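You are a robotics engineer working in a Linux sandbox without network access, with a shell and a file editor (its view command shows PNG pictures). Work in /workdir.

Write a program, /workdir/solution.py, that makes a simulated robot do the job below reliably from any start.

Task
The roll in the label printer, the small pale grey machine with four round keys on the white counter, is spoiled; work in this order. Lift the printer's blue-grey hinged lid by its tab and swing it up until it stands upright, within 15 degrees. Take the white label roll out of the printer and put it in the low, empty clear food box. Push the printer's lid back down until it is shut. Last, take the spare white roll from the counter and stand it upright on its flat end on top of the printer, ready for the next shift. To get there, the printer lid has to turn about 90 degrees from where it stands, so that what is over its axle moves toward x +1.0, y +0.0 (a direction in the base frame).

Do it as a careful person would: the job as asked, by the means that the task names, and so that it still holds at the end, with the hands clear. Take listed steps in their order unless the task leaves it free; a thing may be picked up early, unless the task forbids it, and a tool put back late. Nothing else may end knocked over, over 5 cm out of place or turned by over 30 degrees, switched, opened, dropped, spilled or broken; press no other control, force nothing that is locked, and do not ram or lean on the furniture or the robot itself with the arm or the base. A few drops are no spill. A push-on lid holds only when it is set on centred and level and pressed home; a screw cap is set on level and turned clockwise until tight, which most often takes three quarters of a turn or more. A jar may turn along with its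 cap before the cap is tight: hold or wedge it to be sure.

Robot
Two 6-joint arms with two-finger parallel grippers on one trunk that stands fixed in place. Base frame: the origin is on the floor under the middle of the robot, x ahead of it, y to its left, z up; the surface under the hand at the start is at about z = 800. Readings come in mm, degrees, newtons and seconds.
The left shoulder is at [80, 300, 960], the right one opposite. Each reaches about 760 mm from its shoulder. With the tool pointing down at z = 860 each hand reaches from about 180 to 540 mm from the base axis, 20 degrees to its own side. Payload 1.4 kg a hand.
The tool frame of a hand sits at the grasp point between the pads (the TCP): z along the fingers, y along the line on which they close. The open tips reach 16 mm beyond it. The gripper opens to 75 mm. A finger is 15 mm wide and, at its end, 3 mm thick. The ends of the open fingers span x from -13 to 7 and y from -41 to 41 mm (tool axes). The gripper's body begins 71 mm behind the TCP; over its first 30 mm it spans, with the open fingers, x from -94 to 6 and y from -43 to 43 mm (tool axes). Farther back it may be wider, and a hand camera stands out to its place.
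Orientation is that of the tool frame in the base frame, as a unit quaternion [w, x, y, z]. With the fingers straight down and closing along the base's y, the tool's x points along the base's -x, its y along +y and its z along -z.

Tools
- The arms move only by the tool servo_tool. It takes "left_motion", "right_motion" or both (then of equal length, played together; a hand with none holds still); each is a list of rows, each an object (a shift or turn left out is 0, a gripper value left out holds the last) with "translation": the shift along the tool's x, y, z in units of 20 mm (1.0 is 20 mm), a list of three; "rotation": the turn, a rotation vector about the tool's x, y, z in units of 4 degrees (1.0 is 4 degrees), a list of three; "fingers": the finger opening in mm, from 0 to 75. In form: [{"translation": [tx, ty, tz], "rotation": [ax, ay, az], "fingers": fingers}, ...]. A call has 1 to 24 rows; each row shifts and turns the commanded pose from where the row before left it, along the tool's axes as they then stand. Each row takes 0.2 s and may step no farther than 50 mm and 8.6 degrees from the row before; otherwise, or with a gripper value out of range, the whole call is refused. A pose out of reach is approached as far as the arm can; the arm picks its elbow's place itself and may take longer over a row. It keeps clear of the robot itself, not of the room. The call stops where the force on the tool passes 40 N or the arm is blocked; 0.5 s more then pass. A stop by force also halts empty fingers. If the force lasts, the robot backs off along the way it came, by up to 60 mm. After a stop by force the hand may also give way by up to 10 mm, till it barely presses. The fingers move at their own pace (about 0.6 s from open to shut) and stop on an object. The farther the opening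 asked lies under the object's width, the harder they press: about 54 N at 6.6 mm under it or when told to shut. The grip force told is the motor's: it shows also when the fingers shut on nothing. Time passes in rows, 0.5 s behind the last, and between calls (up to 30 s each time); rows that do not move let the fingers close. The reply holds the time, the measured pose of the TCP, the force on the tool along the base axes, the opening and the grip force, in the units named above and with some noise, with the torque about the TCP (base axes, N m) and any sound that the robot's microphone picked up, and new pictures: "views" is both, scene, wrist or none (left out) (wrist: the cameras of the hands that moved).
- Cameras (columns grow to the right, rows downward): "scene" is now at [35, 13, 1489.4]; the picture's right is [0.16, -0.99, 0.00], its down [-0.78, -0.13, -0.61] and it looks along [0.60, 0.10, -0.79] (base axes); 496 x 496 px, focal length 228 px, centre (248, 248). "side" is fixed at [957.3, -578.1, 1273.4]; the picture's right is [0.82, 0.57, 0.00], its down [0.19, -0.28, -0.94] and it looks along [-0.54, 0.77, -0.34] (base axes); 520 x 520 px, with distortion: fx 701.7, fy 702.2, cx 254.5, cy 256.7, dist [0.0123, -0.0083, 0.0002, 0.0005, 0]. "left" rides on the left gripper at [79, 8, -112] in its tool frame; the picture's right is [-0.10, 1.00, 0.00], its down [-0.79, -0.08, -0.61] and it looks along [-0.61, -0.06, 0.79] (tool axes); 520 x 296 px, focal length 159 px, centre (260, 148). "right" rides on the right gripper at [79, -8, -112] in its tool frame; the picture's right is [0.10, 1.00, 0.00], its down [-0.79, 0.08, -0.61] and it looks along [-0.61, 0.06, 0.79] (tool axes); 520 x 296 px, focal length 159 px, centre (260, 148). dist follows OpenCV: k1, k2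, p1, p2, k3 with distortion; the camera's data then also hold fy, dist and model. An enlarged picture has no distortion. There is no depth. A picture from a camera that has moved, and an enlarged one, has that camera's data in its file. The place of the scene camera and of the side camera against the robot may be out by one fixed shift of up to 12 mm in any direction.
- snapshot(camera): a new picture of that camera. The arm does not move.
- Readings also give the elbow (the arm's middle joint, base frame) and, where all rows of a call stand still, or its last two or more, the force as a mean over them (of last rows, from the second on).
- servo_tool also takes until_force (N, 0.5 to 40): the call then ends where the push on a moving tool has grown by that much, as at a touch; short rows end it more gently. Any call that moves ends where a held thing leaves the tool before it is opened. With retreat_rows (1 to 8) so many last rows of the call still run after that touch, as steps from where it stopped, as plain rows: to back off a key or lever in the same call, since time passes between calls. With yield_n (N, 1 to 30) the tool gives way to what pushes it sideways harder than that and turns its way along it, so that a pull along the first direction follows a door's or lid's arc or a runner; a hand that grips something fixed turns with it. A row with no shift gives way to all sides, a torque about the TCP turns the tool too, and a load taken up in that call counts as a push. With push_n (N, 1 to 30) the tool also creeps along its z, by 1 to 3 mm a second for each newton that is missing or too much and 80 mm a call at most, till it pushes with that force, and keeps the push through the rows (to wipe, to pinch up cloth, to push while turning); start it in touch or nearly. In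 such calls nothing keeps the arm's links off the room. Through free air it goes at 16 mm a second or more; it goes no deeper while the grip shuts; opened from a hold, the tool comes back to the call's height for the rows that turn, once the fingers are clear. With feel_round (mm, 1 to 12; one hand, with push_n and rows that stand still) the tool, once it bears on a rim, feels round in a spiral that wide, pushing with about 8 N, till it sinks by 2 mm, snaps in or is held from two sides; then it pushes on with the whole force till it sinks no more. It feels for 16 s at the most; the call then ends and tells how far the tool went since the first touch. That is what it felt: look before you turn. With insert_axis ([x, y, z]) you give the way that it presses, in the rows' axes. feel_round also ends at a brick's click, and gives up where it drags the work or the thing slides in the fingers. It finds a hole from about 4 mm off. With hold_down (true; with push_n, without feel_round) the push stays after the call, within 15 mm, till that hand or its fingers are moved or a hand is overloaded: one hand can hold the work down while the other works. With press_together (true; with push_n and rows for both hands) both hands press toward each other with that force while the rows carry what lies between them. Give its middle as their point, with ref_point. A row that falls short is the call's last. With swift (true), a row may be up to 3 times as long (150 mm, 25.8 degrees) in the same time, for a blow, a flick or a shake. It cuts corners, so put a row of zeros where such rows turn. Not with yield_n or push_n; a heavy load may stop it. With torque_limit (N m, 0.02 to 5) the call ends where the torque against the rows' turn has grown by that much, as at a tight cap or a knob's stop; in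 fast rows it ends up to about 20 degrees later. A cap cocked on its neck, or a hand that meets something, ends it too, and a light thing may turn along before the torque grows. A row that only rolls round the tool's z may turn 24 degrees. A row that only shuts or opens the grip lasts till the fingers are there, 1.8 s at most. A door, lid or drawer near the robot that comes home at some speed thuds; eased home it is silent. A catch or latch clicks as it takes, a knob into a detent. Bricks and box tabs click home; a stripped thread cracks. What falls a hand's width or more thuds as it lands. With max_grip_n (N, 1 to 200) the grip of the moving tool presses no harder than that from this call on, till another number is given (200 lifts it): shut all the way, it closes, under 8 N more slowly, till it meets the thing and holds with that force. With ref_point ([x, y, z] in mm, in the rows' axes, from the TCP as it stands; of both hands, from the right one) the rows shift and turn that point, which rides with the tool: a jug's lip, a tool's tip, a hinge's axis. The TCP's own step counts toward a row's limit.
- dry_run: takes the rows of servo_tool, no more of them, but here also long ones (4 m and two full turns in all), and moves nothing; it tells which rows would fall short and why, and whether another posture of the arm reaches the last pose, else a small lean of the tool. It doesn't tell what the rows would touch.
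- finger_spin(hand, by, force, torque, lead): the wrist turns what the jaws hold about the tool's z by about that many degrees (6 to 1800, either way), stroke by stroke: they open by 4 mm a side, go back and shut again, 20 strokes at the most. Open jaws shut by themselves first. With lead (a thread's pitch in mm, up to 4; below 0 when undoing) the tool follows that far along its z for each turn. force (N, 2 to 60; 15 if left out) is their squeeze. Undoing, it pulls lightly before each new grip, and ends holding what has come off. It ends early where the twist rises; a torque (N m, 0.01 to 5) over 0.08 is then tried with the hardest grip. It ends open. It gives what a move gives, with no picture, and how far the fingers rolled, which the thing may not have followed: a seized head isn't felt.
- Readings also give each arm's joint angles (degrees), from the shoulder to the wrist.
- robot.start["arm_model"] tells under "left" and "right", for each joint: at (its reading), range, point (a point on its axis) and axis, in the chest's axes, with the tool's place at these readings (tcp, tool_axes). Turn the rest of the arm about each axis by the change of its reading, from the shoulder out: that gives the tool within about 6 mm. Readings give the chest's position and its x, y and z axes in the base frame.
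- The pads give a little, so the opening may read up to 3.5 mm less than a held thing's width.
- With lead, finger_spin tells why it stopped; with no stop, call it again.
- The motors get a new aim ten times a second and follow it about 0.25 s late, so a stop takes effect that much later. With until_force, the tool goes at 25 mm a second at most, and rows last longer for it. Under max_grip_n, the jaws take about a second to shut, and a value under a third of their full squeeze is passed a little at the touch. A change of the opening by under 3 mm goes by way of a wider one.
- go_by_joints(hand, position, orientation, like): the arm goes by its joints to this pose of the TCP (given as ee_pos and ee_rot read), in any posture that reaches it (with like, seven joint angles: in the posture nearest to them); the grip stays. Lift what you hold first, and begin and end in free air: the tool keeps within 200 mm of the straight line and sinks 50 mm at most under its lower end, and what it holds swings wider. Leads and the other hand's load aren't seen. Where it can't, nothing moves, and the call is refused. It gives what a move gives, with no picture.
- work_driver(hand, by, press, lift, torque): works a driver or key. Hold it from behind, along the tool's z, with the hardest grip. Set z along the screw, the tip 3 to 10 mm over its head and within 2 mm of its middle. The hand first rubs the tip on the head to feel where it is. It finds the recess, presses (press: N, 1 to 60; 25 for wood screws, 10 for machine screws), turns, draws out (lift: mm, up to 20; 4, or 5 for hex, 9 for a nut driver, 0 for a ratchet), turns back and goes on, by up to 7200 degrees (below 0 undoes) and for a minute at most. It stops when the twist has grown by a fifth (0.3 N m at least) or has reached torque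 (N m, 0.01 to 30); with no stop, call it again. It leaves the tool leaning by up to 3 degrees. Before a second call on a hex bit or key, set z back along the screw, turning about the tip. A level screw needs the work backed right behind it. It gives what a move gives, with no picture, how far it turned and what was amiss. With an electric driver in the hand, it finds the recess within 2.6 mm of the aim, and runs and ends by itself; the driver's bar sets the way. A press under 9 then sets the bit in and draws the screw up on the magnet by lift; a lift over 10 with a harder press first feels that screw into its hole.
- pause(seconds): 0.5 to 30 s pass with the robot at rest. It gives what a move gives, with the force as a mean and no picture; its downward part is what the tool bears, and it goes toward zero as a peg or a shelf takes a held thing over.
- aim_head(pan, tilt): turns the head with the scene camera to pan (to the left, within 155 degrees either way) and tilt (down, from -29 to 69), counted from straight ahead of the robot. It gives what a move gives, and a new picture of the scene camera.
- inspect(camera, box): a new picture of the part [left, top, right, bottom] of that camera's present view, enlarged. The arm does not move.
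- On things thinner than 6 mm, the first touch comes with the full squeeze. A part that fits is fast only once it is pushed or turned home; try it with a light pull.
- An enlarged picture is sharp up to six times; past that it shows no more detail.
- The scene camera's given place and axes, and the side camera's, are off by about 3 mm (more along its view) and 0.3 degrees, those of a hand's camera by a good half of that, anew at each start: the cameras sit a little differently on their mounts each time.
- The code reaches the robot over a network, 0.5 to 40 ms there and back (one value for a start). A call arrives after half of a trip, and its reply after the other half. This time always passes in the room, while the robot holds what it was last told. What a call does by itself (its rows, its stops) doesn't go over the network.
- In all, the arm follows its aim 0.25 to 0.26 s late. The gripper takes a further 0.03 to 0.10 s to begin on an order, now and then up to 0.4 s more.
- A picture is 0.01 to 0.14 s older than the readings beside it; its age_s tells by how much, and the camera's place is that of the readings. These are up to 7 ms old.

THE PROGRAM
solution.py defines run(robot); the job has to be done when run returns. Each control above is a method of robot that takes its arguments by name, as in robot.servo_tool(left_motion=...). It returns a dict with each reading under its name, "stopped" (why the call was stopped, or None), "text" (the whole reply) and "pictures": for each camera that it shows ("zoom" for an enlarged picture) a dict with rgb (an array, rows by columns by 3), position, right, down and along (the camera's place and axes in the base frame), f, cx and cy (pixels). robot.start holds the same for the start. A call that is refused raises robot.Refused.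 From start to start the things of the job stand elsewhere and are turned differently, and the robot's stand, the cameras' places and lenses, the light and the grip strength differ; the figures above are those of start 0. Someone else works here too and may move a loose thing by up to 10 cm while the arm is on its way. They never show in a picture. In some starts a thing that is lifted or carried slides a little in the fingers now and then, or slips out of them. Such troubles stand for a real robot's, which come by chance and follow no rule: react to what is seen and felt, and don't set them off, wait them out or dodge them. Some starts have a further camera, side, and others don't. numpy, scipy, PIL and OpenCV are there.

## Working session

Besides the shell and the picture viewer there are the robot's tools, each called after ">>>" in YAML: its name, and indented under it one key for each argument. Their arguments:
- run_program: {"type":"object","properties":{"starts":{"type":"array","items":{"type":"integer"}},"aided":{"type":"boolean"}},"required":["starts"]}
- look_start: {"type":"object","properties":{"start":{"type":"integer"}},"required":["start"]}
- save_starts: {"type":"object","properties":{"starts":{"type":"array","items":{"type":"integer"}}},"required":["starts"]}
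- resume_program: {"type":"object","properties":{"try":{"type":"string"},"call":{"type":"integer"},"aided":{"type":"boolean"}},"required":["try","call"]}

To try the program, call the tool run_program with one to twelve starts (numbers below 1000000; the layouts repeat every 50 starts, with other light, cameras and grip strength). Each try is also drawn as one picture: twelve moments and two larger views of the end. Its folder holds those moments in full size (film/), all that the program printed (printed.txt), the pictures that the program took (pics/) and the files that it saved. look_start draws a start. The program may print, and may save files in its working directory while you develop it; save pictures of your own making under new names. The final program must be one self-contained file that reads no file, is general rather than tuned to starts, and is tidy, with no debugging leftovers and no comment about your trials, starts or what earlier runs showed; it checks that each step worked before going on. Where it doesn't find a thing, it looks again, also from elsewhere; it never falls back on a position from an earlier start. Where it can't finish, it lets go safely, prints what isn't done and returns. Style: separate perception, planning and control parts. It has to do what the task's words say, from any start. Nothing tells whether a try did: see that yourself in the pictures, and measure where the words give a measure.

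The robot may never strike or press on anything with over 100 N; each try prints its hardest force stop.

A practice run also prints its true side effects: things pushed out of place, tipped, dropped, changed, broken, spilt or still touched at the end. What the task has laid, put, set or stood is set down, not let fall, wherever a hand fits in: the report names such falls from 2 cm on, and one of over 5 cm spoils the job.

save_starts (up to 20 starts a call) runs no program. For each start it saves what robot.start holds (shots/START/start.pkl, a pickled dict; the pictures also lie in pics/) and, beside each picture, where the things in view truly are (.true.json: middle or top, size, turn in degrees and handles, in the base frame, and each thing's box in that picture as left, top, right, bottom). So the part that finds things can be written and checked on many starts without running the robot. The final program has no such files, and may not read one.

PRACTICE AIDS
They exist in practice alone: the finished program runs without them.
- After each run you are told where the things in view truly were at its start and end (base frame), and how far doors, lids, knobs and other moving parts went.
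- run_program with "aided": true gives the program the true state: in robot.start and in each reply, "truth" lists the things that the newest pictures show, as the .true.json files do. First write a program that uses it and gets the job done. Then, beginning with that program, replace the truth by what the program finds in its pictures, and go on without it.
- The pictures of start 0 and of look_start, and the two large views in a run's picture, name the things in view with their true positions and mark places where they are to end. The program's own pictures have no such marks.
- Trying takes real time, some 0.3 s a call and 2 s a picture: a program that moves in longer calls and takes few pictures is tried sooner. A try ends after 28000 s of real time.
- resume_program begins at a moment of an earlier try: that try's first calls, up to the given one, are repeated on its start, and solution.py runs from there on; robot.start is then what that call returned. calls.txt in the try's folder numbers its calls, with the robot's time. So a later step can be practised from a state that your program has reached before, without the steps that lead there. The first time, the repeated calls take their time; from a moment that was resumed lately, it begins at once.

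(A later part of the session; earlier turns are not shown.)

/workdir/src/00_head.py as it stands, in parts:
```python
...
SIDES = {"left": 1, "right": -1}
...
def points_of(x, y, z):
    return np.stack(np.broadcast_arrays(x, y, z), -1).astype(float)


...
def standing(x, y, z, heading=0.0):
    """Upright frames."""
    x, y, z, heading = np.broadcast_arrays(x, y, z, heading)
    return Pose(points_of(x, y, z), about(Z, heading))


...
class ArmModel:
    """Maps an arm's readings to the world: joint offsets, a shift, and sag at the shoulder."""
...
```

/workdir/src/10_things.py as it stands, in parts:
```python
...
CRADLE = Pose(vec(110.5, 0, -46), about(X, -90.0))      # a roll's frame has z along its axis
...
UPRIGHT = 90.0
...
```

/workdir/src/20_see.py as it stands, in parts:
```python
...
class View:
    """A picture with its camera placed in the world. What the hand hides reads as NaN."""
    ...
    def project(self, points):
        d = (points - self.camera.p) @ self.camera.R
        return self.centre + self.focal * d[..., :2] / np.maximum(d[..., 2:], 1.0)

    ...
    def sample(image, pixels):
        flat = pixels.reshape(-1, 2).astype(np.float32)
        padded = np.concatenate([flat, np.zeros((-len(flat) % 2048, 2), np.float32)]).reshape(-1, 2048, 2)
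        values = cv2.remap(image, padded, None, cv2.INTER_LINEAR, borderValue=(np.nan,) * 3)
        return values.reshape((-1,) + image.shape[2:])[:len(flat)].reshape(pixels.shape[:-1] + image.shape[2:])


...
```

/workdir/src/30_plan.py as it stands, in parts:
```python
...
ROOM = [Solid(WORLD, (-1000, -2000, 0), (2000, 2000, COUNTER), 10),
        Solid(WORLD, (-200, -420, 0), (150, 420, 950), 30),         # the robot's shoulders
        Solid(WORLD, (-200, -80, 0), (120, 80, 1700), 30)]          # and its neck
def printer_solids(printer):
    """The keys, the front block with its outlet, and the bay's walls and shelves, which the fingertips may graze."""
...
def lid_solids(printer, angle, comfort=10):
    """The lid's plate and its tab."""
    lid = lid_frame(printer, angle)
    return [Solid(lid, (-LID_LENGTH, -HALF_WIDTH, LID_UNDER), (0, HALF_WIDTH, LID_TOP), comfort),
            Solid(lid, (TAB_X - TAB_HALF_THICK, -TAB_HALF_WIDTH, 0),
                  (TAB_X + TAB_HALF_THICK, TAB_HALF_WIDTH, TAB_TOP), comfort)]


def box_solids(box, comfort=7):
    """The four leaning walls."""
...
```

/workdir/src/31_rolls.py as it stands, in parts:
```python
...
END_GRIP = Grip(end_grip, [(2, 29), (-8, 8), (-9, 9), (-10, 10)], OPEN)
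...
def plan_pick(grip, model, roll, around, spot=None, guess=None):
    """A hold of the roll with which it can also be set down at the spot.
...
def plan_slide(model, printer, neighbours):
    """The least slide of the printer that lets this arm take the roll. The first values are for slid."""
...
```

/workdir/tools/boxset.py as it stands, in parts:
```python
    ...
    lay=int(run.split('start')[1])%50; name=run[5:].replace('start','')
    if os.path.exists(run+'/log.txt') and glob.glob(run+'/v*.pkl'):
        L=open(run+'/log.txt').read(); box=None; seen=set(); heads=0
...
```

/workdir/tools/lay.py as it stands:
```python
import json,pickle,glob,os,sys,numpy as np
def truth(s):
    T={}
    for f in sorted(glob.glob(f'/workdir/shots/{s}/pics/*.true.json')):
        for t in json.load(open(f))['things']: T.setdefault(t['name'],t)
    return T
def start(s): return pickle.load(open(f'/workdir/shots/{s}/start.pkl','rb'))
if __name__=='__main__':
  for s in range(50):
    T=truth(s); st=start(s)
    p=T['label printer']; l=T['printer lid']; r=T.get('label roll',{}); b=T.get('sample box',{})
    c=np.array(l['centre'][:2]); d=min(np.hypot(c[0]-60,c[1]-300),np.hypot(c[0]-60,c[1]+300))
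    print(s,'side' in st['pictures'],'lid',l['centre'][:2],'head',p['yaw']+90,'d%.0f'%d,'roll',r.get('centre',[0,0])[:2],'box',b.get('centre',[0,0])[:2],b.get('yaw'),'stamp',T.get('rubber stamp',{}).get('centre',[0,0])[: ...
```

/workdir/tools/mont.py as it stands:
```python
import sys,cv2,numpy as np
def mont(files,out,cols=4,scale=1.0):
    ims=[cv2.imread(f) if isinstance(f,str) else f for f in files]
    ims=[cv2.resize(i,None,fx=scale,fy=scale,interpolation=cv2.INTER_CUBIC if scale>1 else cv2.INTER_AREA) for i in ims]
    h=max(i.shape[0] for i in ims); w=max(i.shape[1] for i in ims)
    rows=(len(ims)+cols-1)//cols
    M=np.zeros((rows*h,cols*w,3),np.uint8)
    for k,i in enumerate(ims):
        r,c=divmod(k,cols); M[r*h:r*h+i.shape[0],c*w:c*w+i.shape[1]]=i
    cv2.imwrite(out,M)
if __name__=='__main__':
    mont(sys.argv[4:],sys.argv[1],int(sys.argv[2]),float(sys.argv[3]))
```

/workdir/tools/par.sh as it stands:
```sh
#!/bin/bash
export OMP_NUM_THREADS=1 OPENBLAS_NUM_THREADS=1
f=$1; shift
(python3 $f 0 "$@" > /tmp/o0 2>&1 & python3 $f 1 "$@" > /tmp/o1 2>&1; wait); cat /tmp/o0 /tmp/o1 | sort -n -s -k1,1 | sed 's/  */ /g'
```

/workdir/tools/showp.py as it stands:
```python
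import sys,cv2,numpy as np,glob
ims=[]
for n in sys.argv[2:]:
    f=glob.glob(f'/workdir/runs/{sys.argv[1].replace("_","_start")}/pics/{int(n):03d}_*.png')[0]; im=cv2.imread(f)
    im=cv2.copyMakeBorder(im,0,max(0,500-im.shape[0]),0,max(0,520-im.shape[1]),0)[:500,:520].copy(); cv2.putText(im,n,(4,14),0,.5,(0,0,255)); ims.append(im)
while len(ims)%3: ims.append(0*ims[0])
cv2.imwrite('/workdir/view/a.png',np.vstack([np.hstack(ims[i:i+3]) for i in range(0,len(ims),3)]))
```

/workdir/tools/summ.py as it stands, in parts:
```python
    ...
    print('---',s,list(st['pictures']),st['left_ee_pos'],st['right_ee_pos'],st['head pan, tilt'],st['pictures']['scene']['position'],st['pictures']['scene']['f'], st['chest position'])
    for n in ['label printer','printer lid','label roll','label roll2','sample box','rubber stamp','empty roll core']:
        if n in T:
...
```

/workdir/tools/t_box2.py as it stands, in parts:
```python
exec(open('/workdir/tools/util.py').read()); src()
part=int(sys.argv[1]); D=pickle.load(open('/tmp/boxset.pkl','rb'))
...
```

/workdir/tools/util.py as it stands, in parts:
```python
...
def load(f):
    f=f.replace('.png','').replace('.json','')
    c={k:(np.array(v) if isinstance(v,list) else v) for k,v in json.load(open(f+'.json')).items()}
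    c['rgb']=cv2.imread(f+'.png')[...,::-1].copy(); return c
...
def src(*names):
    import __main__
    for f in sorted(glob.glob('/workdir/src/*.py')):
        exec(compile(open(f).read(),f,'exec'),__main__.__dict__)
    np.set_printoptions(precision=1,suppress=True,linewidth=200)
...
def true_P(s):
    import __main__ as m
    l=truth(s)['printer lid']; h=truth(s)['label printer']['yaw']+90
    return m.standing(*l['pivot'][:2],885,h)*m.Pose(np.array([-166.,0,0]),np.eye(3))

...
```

View /workdir/runs/028_start1047/film.png

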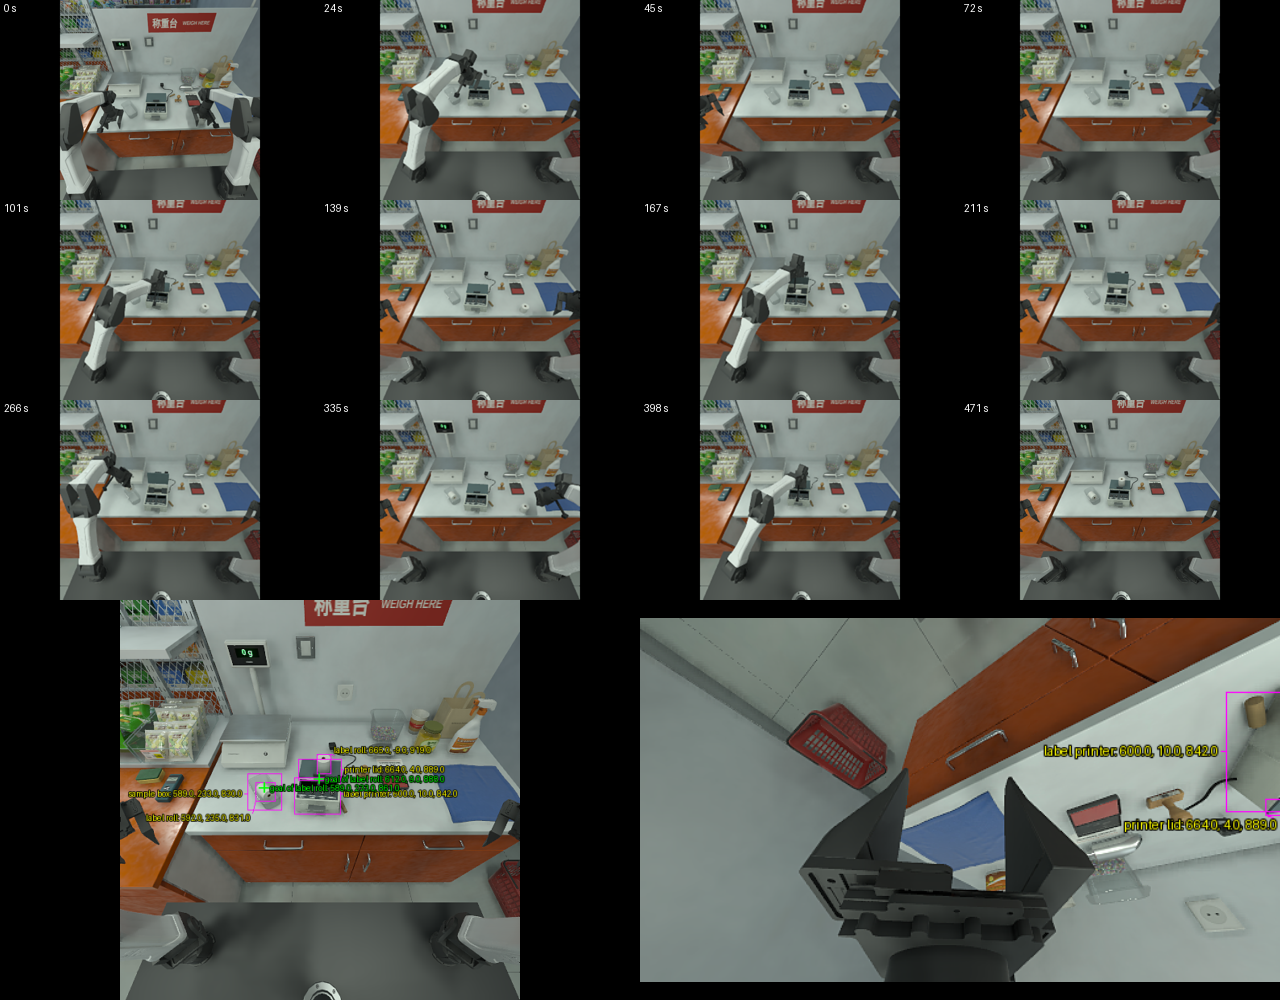

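```bash
cd /workdir; python3 tools/showp.py 028_1047 7 12 53 74 126 232; grep -n "def plan_slide" -A48 src/31_rolls.py src/30_plan.py | cut -d- -f2- | cut -c1-160
```

```text
src/31_rolls.py:158:def plan_slide(model, printer, neighbours):
159-    """The least slide of the printer that lets this arm take the roll. The first values are for slid."""
160-    def propose(distance, heading, turned, *values):
161-        moved, hold = slid(printer, distance, heading, turned), end_grip(*values[:4])
162-        around = ROOM + printer_solids(moved) + lid_solids(moved, UPRIGHT)
163-        footprint = np.swapaxes(moved.carry(FOOTPRINT), -1, -2)
164-        crowding = [lack(solid.distance(footprint).min(-1), 20) for solid in neighbours]
165-        leg = pick_leg(model.side, moved * CRADLE, hold, OPEN, around, *values[4:])
166-        return [leg], crowding + [hold.strain], hold.poorness + (distance / 90) ** 2 + (turned / 25) ** 2
167-
168-    return search(model, propose, [(0, 70), (100, 260), (-15, 15)] + END_GRIP.bounds + WAY_BOUNDS)
169-
170-
171-def plan_drag(model, printer, goal, around):
172-    """Pinch the tab of the shut lid and take the printer along. Legs: approach, drag."""
173-    stations = stack([printer.toward(goal, share) for share in np.linspace(0, 1, 4)])
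174-
175-    def propose(tilt):
176-        drag = holding(stations.at(HINGE + TAB_PINCH), stations.R @ tool_axes(0.0, tilt), TAB_IN_TOOL)
177-        first = drag.pick((slice(None), [0]))
178-        approach = drawn_back(first, -45 * first.R[..., 2], (1.0, 0.5, 0.2))
179-        legs = [Leg(approach, OPEN, around + printer_solids(printer) + lid_solids(printer, 0.0, 5)),
180-                Leg(drag, 2 * TAB_HALF_WIDTH, around + printer_solids(stations))]
181-        return legs, [], ((tilt - 30) / 80) ** 2
182-
183-    return search(model, propose, [(5, 58)])
184-
185-
```

View /workdir/view/a.png

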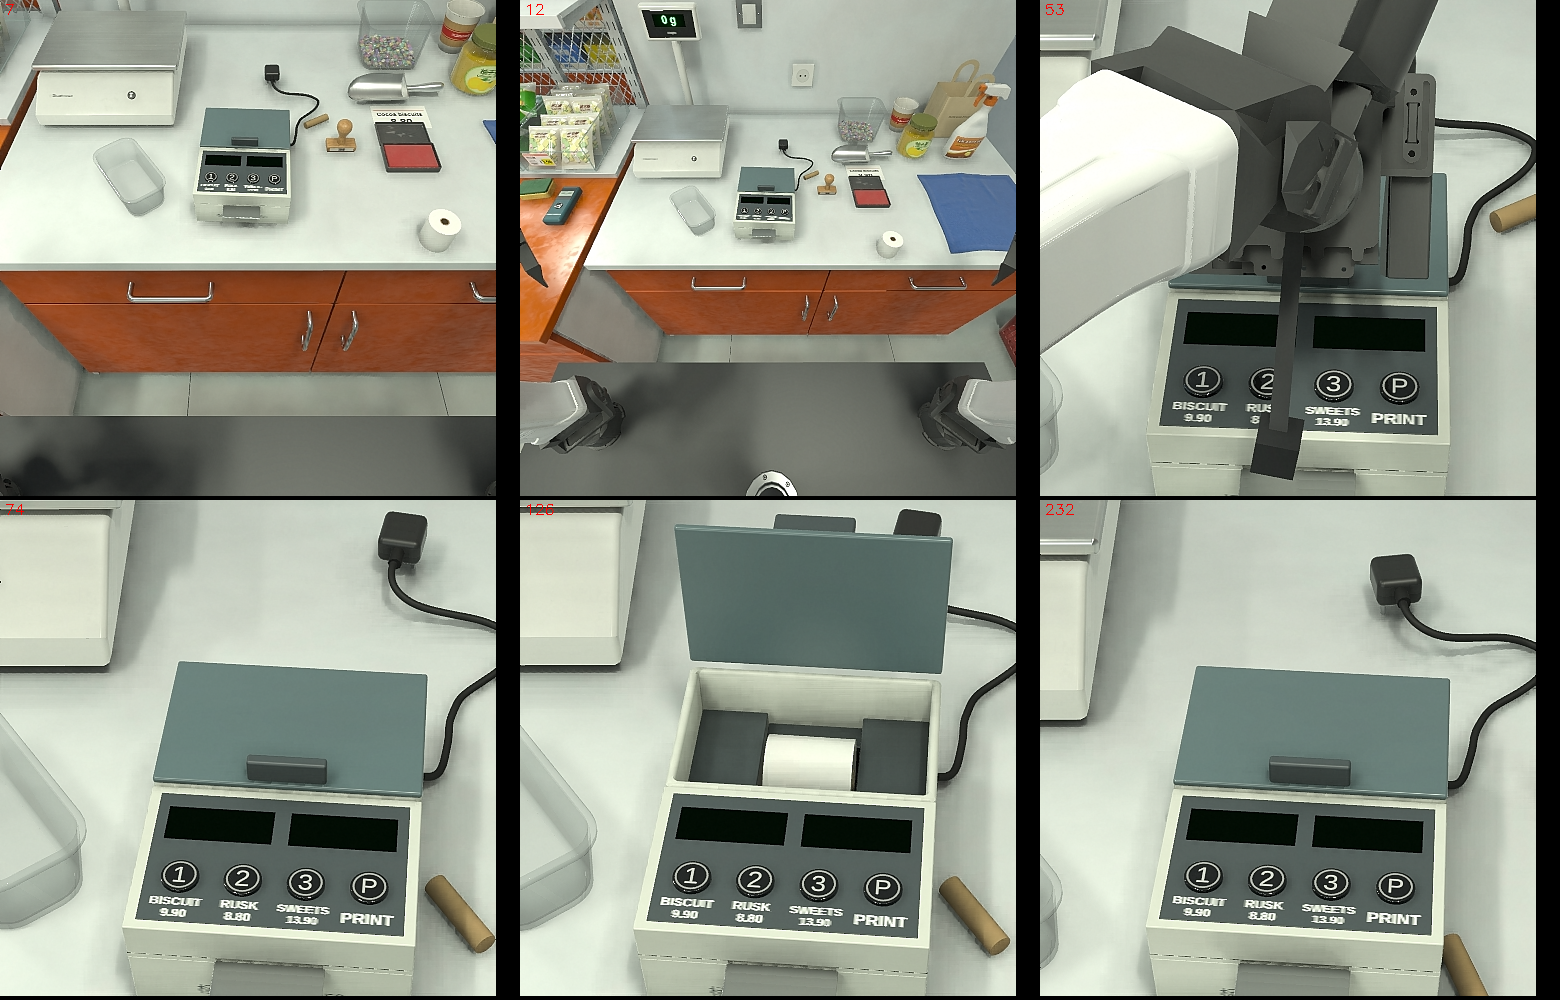

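```bash
cd /workdir; sed -n 140,158p src/31_rolls.py; cat > tools/t_slide.py <<'E'
exec(open('/workdir/tools/util.py').read()); src()
part=int(sys.argv[1])
for s in range(part,50,2):
    P=true_P(s); b=truth(s)['sample box']; box=standing(*b['centre'][:2],800,b['yaw'])
    nb=box_solids(box)
    around=ROOM+nb+printer_solids(P)+lid_solids(P,UPRIGHT)
    ms=[ArmModel(x) for x in SIDES]
    st=[plan_pick(END_GRIP,m,P*CRADLE,around)[0].strain for m in ms]
    out=f'{s} strain {st[0]:.2f} {st[1]:.2f}'
    if min(st)>0.4:
        ps=[plan_slide(m,P,nb) for m in ms]
        out+=' | '+' | '.join(f'{p.side} {p.values[:3].round()} s{p.strain:.2f} c{p.cost:.2f}' for p in ps)
        print(out,flush=True)
E
timeout 570 tools/par.sh tools/t_slide.py
python3 - <<'E'
exec(open('/workdir/tools/util.py').read()); src()
ims=[]
for n in (7,53,74,232,268):
    v=View(load(f'runs/028_start1047/pics/{n:03d}_zoom'))
    x,y=np.meshgrid(np.arange(1000,450,-1.0),np.arange(150,-300,-1.0),indexing='ij')
    im=np.nan_to_num(v.sample(v.rgb,v.project(points_of(x,y,808.))))[...,::-1].astype(np.uint8).copy()
    for k in range(0,550,50): cv2.line(im,(0,k),(450,k),(0,0,255),1) ; cv2.putText(im,str(1000-k),(0,k+12),0,.4,(0,0,255))
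    for k in range(0,450,50): cv2.line(im,(k,0),(k,550),(0,0,255),1); cv2.putText(im,str(150-k),(k,540),0,.4,(0,0,255))
    ims.append(im)
ims.append(ims[0]*0)
cv2.imwrite('view/a.png',np.vstack([np.hstack(ims[:3]),np.hstack(ims[3:])]))
E
```

```text
    points = points_of(chart.x, chart.y, COUNTER + 45).reshape(-1, 3)
    room = np.min([chart.room.ravel()] + [solid.distance(points.T) for solid in things], 0)
    far = np.max([np.linalg.norm((points - arm_foot(side))[:, :2], axis=1) for side in sides], 0)
    costs = np.maximum(abs(far - 380), 50) + 8 * np.maximum(65 - room, 0) + 0.15 * np.linalg.norm(points - near, axis=1)
    return Spot(standing(*points[np.argmin(costs), :2], COUNTER), (8, 8), upright, 65)


# ---- Sliding the printer, where its bay is out of reach ----

FOOTPRINT = np.array([(x, y, -45) for x in np.linspace(OUTLET_FRONT + 15, HINGE[0], 8)
                      for y in np.linspace(-HALF_WIDTH, HALF_WIDTH, 6)])


def slid(printer, distance, heading, turned):
    middle = printer.at(PRINTER_MIDDLE) + distance[..., None] * about(Z, heading)[..., 0]
    return holding(middle, printer.R @ about(Z, turned), PRINTER_MIDDLE)


def plan_slide(model, printer, neighbours):
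1 strain 0.97 2.05 | left [ 45. 157. 4.] s0.21 c0.66 | right [ 28. 195. -13.] s1.52 c7.38
6 strain 1.80 2.64 | left [ 50. 154. 1.] s0.11 c0.60 | right [ 64. 218. 4.] s0.17 c0.92
13 strain 2.50 3.51 | left [ 61. 161. 6.] s0.34 c1.14 | right [ 70. 212. 3.] s0.83 c3.52
15 strain 0.95 0.99 | left [ 44. 151. -3.] s0.10 c0.53 | right [ 35. 218. 3.] s0.12 c0.46
17 strain 2.73 0.62 | left [ 63. 148. -5.] s0.18 c0.98 | right [ 36. 204. 1.] s0.11 c0.41
32 strain 2.14 2.08 | left [ 60. 135. -8.] s0.19 c0.94 | right [ 59. 203. 0.] s0.26 c0.85
33 strain 2.61 0.70 | left [ 70. 138. 8.] s0.20 c1.09 | right [ 37. 218. 5.] s0.06 c0.53
47 strain 2.49 2.59 | left [ 48. 158. 4.] s0.20 c0.74 | right [ 58. 214. 6.] s0.47 c1.17
```

View /workdir/view/a.png

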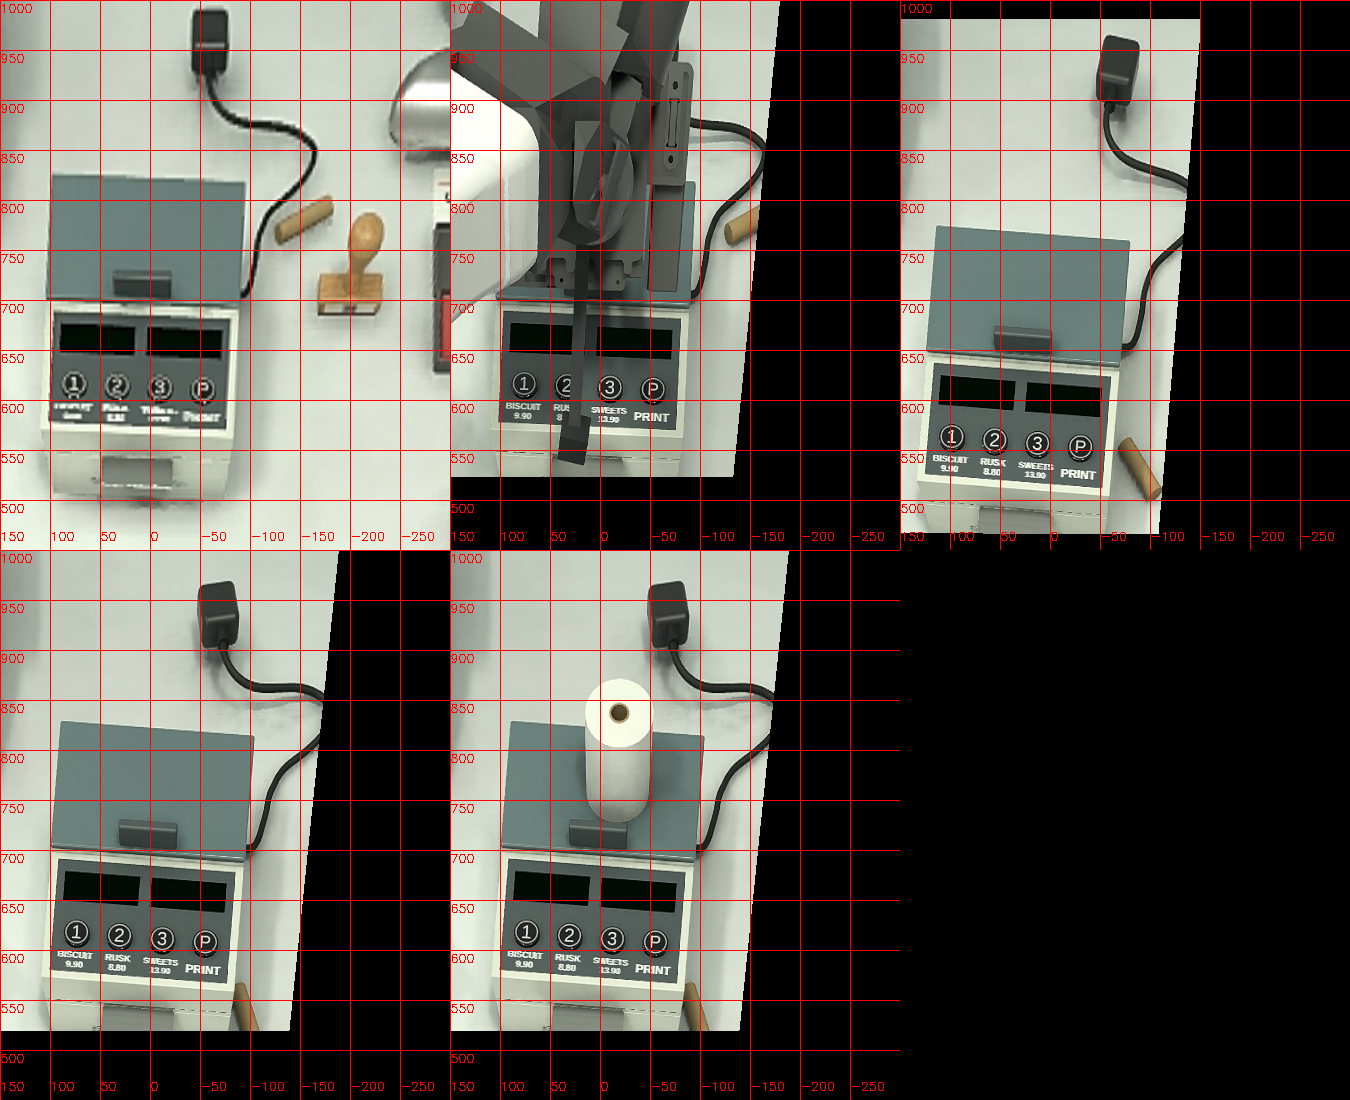

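```bash
cd /workdir; ls -d runs/02[5-8]_* | tr '\n' ' ' | sed 's/runs\///g;s/start//g'; python3 - <<'E'
exec(open('/workdir/tools/util.py').read()); src()
ims=[]
for s in (1,6,13,15,17,32,33,47):
    run=[r for r in sorted(glob.glob('runs/02[3-8]_*')) if int(r.split('start')[1])%50==s and os.path.exists(r+'/pics/007_zoom.png')][-1]
    v=View(load(f'{run}/pics/007_zoom'))
    x,y=np.meshgrid(np.arange(1000,350,-1.5),np.arange(350,-400,-1.5),indexing='ij')
    im=np.nan_to_num(v.sample(v.rgb,v.project(points_of(x,y,808.))))[...,::-1].astype(np.uint8).copy()
    cv2.putText(im,run[5:],(0,14),0,.5,(0,0,255))
    ims.append(im)
ims.append(ims[0]*0)
cv2.imwrite('view/a.png',np.vstack([np.hstack(ims[k:k+3]) for k in (0,3,6)]))
E
```

```text
025_301 025_306 025_307 025_310 025_313 025_315 025_317 025_332 025_333 025_336 025_347 025_349 026_1018 026_1019 026_1020 026_1021 026_1022 026_1023 026_1024 026_1025 026_1026 026_1027 026_1028 026_1029 027_1029 027_1030 027_1031 027_1032 027_1033 027_1034 027_1035 027_1036 027_1037 027_1038 027_1039 027_1040 028_1041 028_1042 028_1043 028_1044 028_1045 028_1046 028_1047 028_1048 028_1049 028_1050 028_1051 028_1052 
```

View /workdir/view/a.png

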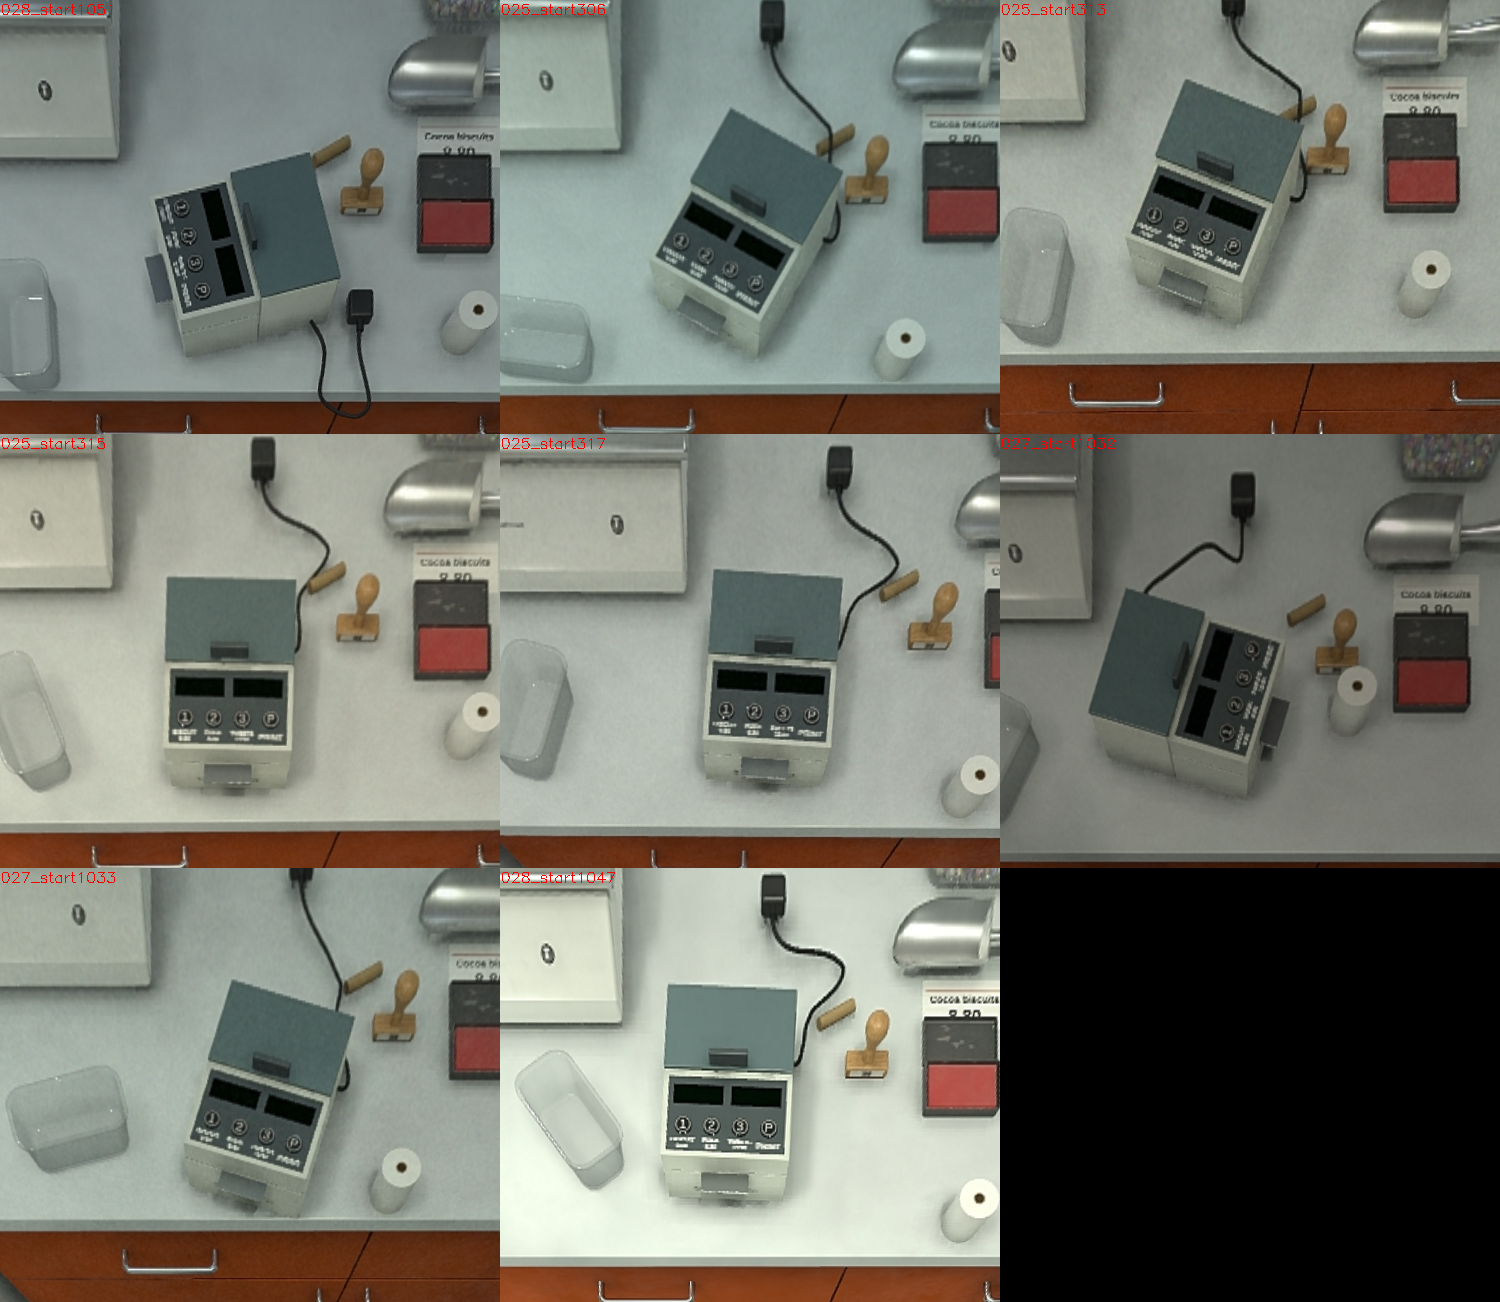

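```bash
cd /workdir; python3 - <<'E'
exec(open('/workdir/tools/util.py').read()); src()
import re
ims=[]
for s in (6,13,15,17,33,47):
    for run in [r for r in sorted(glob.glob('runs/0*')) if int(r.split('start')[1])%50==s][-3:]:
        L=open(run+'/log.txt').read() if os.path.exists(run+'/log.txt') else ''
        print(run,[l.strip()[:110] for l in L.split('\n') if 'plan_slide' in l or 'TRUE label printer' in l][:7])
        fs=sorted(glob.glob(run+'/film/*.png'))
        js=sorted(glob.glob(run+'/pics/*_scene.json'))
        d=load(js[-1]); d['rgb']=cv2.imread(fs[-1])[...,::-1].copy()
        v=View(d)
        c=truth(s).get('empty roll core',{'centre':[760,-170]})['centre']
        x,y=np.meshgrid(np.arange(c[0]+200,c[0]-300,-1.6),np.arange(c[1]+250,c[1]-150,-1.6),indexing='ij')
        im=np.nan_to_num(v.sample(v.rgb,v.project(points_of(x,y,808.))))[...,::-1].astype(np.uint8).copy()
        cv2.circle(im,(156,125),31,(0,0,255),1)
        cv2.putText(im,run[5:],(0,14),0,.5,(0,0,255))
        ims.append(im)
ims+= [ims[0]*0]*(-len(ims)%6)
cv2.imwrite('view/a.png',np.vstack([np.hstack(ims[k:k+6]) for k in range(0,len(ims),6)]))
E
```

```text
runs/015_start6 ['0        TRUE label printer [([581, -4, 842], -120, 0)]', '36   plan_slide left P[552.5  19.6 885. ]/-29.5 -> plan(left strain 0.14 cost 0.71 [ 54.4 167.    3.1  27.2   ', '36   plan_slide right P[552.5  19.6 885. ]/-29.5 -> plan(right strain 0.14 cost 0.79 [ 54.9 214.3   3.2  27.  ', '50          TRUE label printer [([562, 9, 842], -115, 0)]', '51          TRUE label printer [([540, 14, 842], -115, 0)]', '52          TRUE label printer [([537, 15, 842], -115, 0)]', '183          TRUE label printer [([557, 6, 842], -117, 0)]']
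runs/023_start206 ['0        TRUE label printer [([581, -4, 842], -120, 0)]', '34   plan_slide left P[547.6  20.2 885. ]/-30.0 -> plan(left strain 0.16 cost 0.70 [ 46.1 126.2  -1.7  29.    ', '34   plan_slide right P[547.6  20.2 885. ]/-30.0 -> plan(right strain 0.17 cost 0.85 [ 63.  218.3   1.4  26.5 ', '48          TRUE label printer [([570, 0, 842], -124, 0)]', '49          TRUE label printer [([553, 20, 843], -124, 0)]', '50          TRUE label printer [([551, 23, 843], -123, 0)]', '52          TRUE label printer [([550, 25, 843], -123, 0)]']
runs/025_start306 ['0        TRUE label printer [([581, -4, 842], -120, 0)]', '36   plan_slide left P[549.5  11.7 885. ]/-29.6 -> plan(left strain 0.12 cost 0.58 [ 50.2 170.4  -0.4  26.8   ', '36   plan_slide right P[549.5  11.7 885. ]/-29.6 -> plan(right strain 0.28 cost 0.93 [ 54.3 219.7  10.3  26.2 ', '51          TRUE label printer [([565, 5, 842], -117, 0)]', '52          TRUE label printer [([540, 11, 842], -117, 0)]', '54          TRUE label printer [([537, 11, 843], -118, 0)]', '187          TRUE label printer [([558, 0, 842], -120, 0)]']
runs/014_start13 ['0        TRUE label printer [([630, 32, 842], -112, 0)]', '34   plan_slide left P[595.4  54.5 885. ]/-22.3 -> plan(left strain 0.12 cost 0.90 [ 64.7 150.9   1.2  29.    ', '34   plan_slide right P[595.4  54.5 885. ]/-22.3 -> plan(right strain 0.73 cost 2.79 [ 70.  212.6   2.5  29.  ', '46          TRUE label printer [([593, 50, 842], -112, 0)]', '47          TRUE label printer [([581, 56, 842], -112, 0)]', '179          TRUE label printer [([588, 53, 842], -112, 0)]', '180          TRUE label printer [([596, 49, 842], -113, 0)]']
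runs/015_start13 ['0        TRUE label printer [([630, 32, 842], -112, 0)]', '34   plan_slide left P[595.5  54.5 885. ]/-22.3 -> plan(left strain 0.20 cost 0.94 [ 67.2 150.7   1.7  27.8   ', '34   plan_slide right P[595.5  54.5 885. ]/-22.3 -> plan(right strain 0.83 cost 3.07 [ 70.  201.    4.1  28.6 ', '45          TRUE label printer [([606, 43, 842], -112, 0)]', '50   plan_slide left P[570.6  65.8 885. ]/-22.6 -> plan(left strain 0.08 cost 0.57 [ 48.2 162.6  -0.6  27.1   ', '50   plan_slide right P[570.6  65.8 885. ]/-22.6 -> plan(right strain 0.48 cost 1.93 [ 68.9 215.    5.9  29.  ', '64          TRUE label printer [([587, 51, 842], -112, 0)]']
runs/025_start313 ['0        TRUE label printer [([630, 32, 842], -112, 0)]', '41   plan_slide left P[598.5  46.6 885. ]/-21.9 -> plan(left strain 0.17 cost 0.95 [ 68.8 158.    3.   27.6   ', '41   plan_slide right P[598.5  46.6 885. ]/-21.9 -> plan(right strain 1.21 cost 6.53 [ 70.  213.9  13.   29.  ', '53          TRUE label printer [([593, 51, 842], -110, 0)]', '54          TRUE label printer [([576, 60, 842], -108, 0)]', '55          TRUE label printer [([574, 61, 842], -107, 0)]', '198          TRUE label printer [([592, 55, 842], -110, 0)]']
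runs/015_start15 ['0        TRUE label printer [([566, -1, 842], -92, 0)]', '36   plan_slide left P[521.1   0.6 885. ]/-1.7 -> plan(left strain 0.07 cost 0.47 [ 38.3 143.3  -1.   27.2   2', '36   plan_slide right P[521.1   0.6 885. ]/-1.7 -> plan(right strain 0.19 cost 0.49 [ 40.  212.1   1.6  25.8  ', '51          TRUE label printer [([563, -1, 845], -93, 2)]', '52          TRUE label printer [([541, 10, 842], -94, 0)]', '53          TRUE label printer [([537, 13, 842], -94, 0)]', '54          TRUE label printer [([536, 15, 842], -93, 0)]']
runs/025_start315 ['0        TRUE label printer [([566, -1, 842], -92, 0)]', '36   plan_slide left P[524.1   7.  885. ]/-1.5 -> plan(left strain 0.14 cost 0.52 [ 41.5 165.3  -2.2  25.9   5', '36   plan_slide right P[524.1   7.  885. ]/-1.5 -> plan(right strain 0.21 cost 0.47 [ 34.1 216.2   0.8  26.7  ', '50          TRUE label printer [([554, 0, 843], -86, 0)]', '51          TRUE label printer [([550, -3, 843], -87, 0)]', '52          TRUE label printer [([538, -17, 842], -90, 0)]', '192          TRUE label printer [([543, -15, 842], -91, 0)]']
runs/014_start17 ['0        TRUE label printer [([581, -50, 842], -94, 0)]']
runs/025_start317 ['0        TRUE label printer [([581, -50, 842], -94, 0)]']
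runs/015_start33 ['0        TRUE label printer [([586, -45, 842], -107, 0)]', '33   plan_slide left P[536.7 -38.3 885. ]/-17.1 -> plan(left strain 0.13 cost 0.85 [ 63.4 144.9  -0.8  28.5  -', '33   plan_slide right P[536.7 -38.3 885. ]/-17.1 -> plan(right strain 0.12 cost 0.53 [ 42.  215.9   1.7  25.2 ', '45          TRUE label printer [([585, -48, 848], -107, 4)]', '46          TRUE label printer [([556, -56, 843], -104, 0)]', '47          TRUE label printer [([552, -58, 843], -104, 0)]', '48          TRUE label printer [([551, -60, 843], -105, 0)]']
runs/025_start333 ['0        TRUE label printer [([586, -45, 842], -107, 0)]', '33   plan_slide left P[543.6 -41.7 885. ]/-16.9 -> plan(left strain 0.20 cost 0.82 [ 62.5 151.1   4.2  26.6   ', '33   plan_slide right P[543.6 -41.7 885. ]/-16.9 -> plan(right strain 0.15 cost 0.47 [ 36.5 204.    2.4  26.4 ', '48          TRUE label printer [([585, -47, 846], -107, 3)]', '49          TRUE label printer [([560, -51, 843], -103, 0)]', '51          TRUE label printer [([557, -53, 842], -104, 0)]', '210          TRUE label printer [([568, -50, 842], -103, 0)]']
runs/027_start1033 []
runs/015_start47 ['0        TRUE label printer [([601, 14, 842], -93, 0)]', '35   plan_slide left P[552.3  13.1 885. ]/-2.5 -> plan(left strain 0.09 cost 0.69 [ 52.2 149.   -1.7  28.5   1', '35   plan_slide right P[552.3  13.1 885. ]/-2.5 -> plan(right strain 0.21 cost 0.79 [ 60.3 221.2   4.6  26.4  ', '49          TRUE label printer [([572, 25, 843], -97, 0)]', '50          TRUE label printer [([557, 34, 842], -95, 0)]', '52          TRUE label printer [([554, 37, 843], -95, 0)]', '180          TRUE label printer [([561, 35, 842], -96, 0)]']
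runs/025_start347 ['0        TRUE label printer [([601, 14, 842], -93, 0)]', '35   plan_slide left P[558.3  22.2 885. ]/-2.6 -> plan(left strain 0.08 cost 0.74 [ 56.  149.5   3.8  28.    3', '35   plan_slide right P[558.3  22.2 885. ]/-2.6 -> plan(right strain 0.31 cost 0.99 [ 69.3 209.7   1.3  27.   ', '50          TRUE label printer [([587, 20, 842], -94, 0)]', '51          TRUE label printer [([579, 25, 842], -95, 0)]', '57   plan_slide left P[536.4  35.2 885. ]/-5.5 -> plan(left strain 0.09 cost 0.46 [ 33.4 167.7  -1.8  27.2   3', '57   plan_slide right P[536.4  35.2 885. ]/-5.5 -> plan(right strain 0.25 cost 0.73 [ 53.5 206.5   4.6  26.3  ']
runs/028_start1047 []
```

View /workdir/view/a.png

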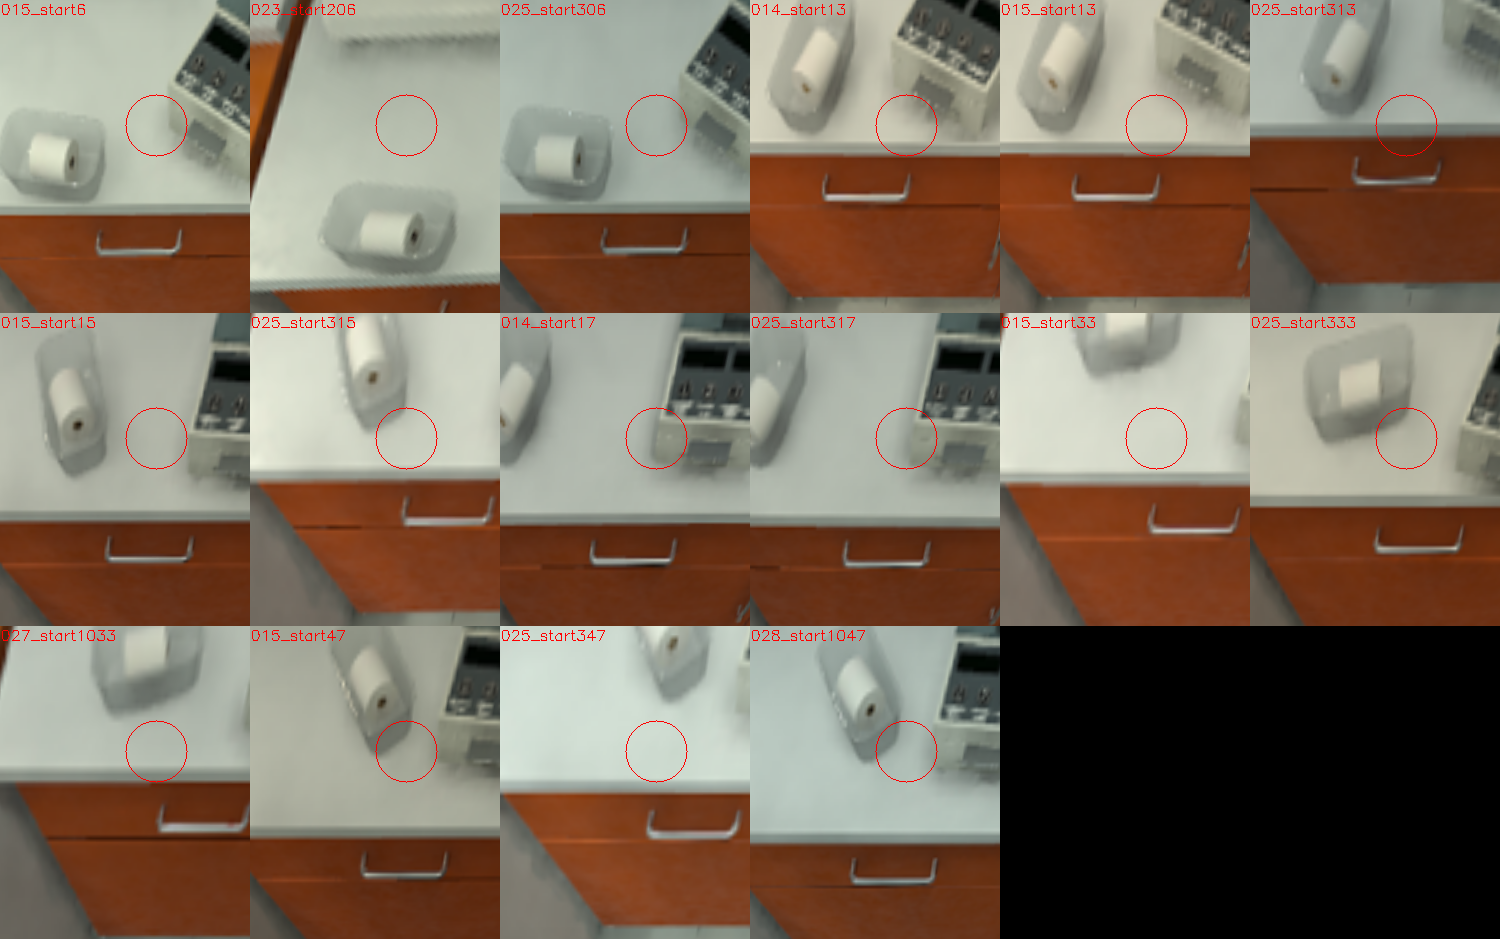

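```bash
cd /workdir; cat > tools/core.py <<'E'
exec(open('/workdir/tools/util.py').read()); src()
ims=[]
for run in sys.argv[1:]:
        run='runs/'+run.replace('_','_start'); s=int(run.split('start')[1])%50
        fs=sorted(glob.glob(run+'/film/*.png'))
        js=sorted(glob.glob(run+'/pics/*_scene.json'))
        d=load(js[-1]); f=cv2.imread(fs[-1]); k=f.shape[0]/496
        d['rgb']=f[...,::-1].copy(); d['f']*=k; d['cx']*=k; d['cy']*=k
        v=View(d)
        c=np.array(truth(s)['ink pad']['centre'])+[75,185,0]
        x,y=np.meshgrid(np.arange(c[0]+200,c[0]-300,-1.6),np.arange(c[1]+250,c[1]-150,-1.6),indexing='ij')
        im=np.nan_to_num(v.sample(v.rgb,v.project(points_of(x,y,808.))))[...,::-1].astype(np.uint8).copy()[:312,:250]
        cv2.circle(im,(156,125),31,(0,0,255),1)
        cv2.putText(im,run[5:],(0,14),0,.5,(0,0,255))
        ims.append(im)
print(f.shape)
ims+= [ims[0]*0]*(-len(ims)%6)
cv2.imwrite('view/a.png',np.vstack([np.hstack(ims[k:k+6]) for k in range(0,len(ims),6)]))
E
python3 tools/core.py 015_6 023_206 025_306 014_13 015_13 025_313 015_15 025_315 015_33 025_333 015_47 025_347
```

```text
(400, 640, 3)
```

View /workdir/view/a.png

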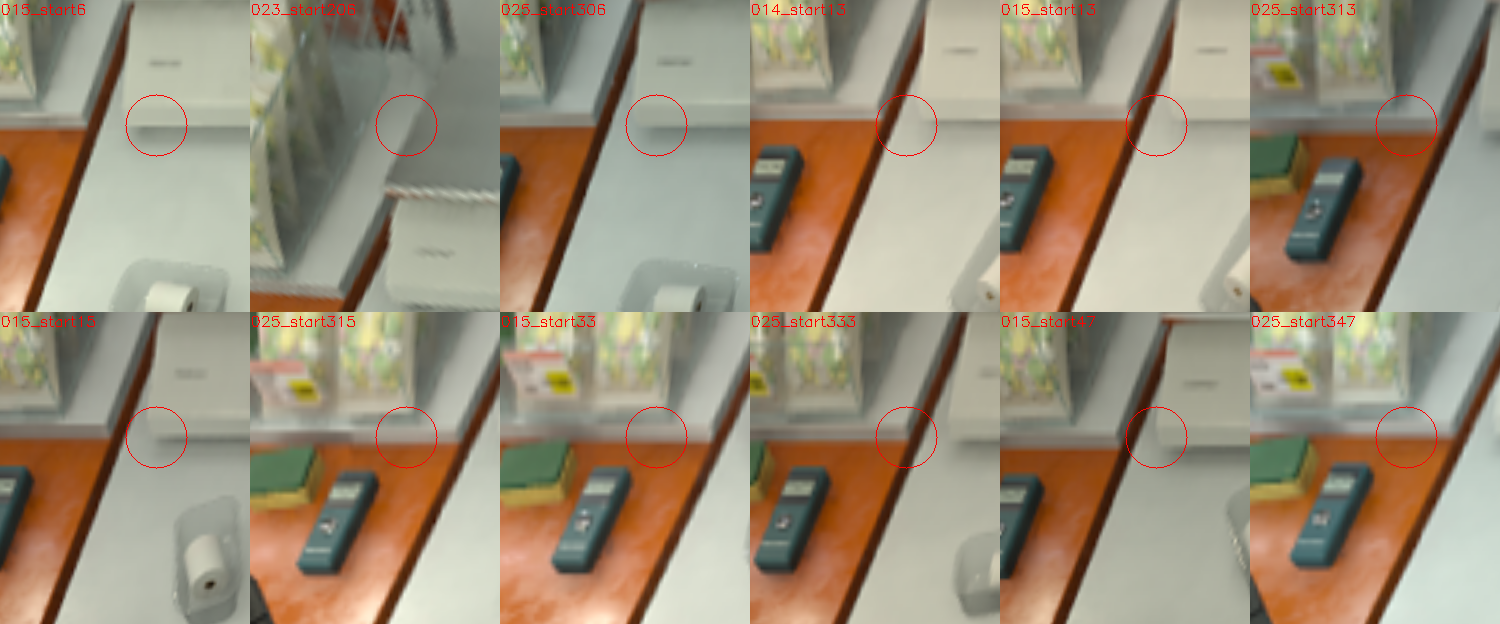

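```bash
cd /workdir; sed -i "s/d\['rgb'\]=f\[...,::-1\].copy()/d['rgb']=f[:,120:520,::-1].copy()/" tools/core.py; python3 tools/core.py 015_6 023_206 025_306 014_13 015_13 025_313 015_15 025_315 015_33 025_333 015_47 025_347
```

```text
(400, 640, 3)
```

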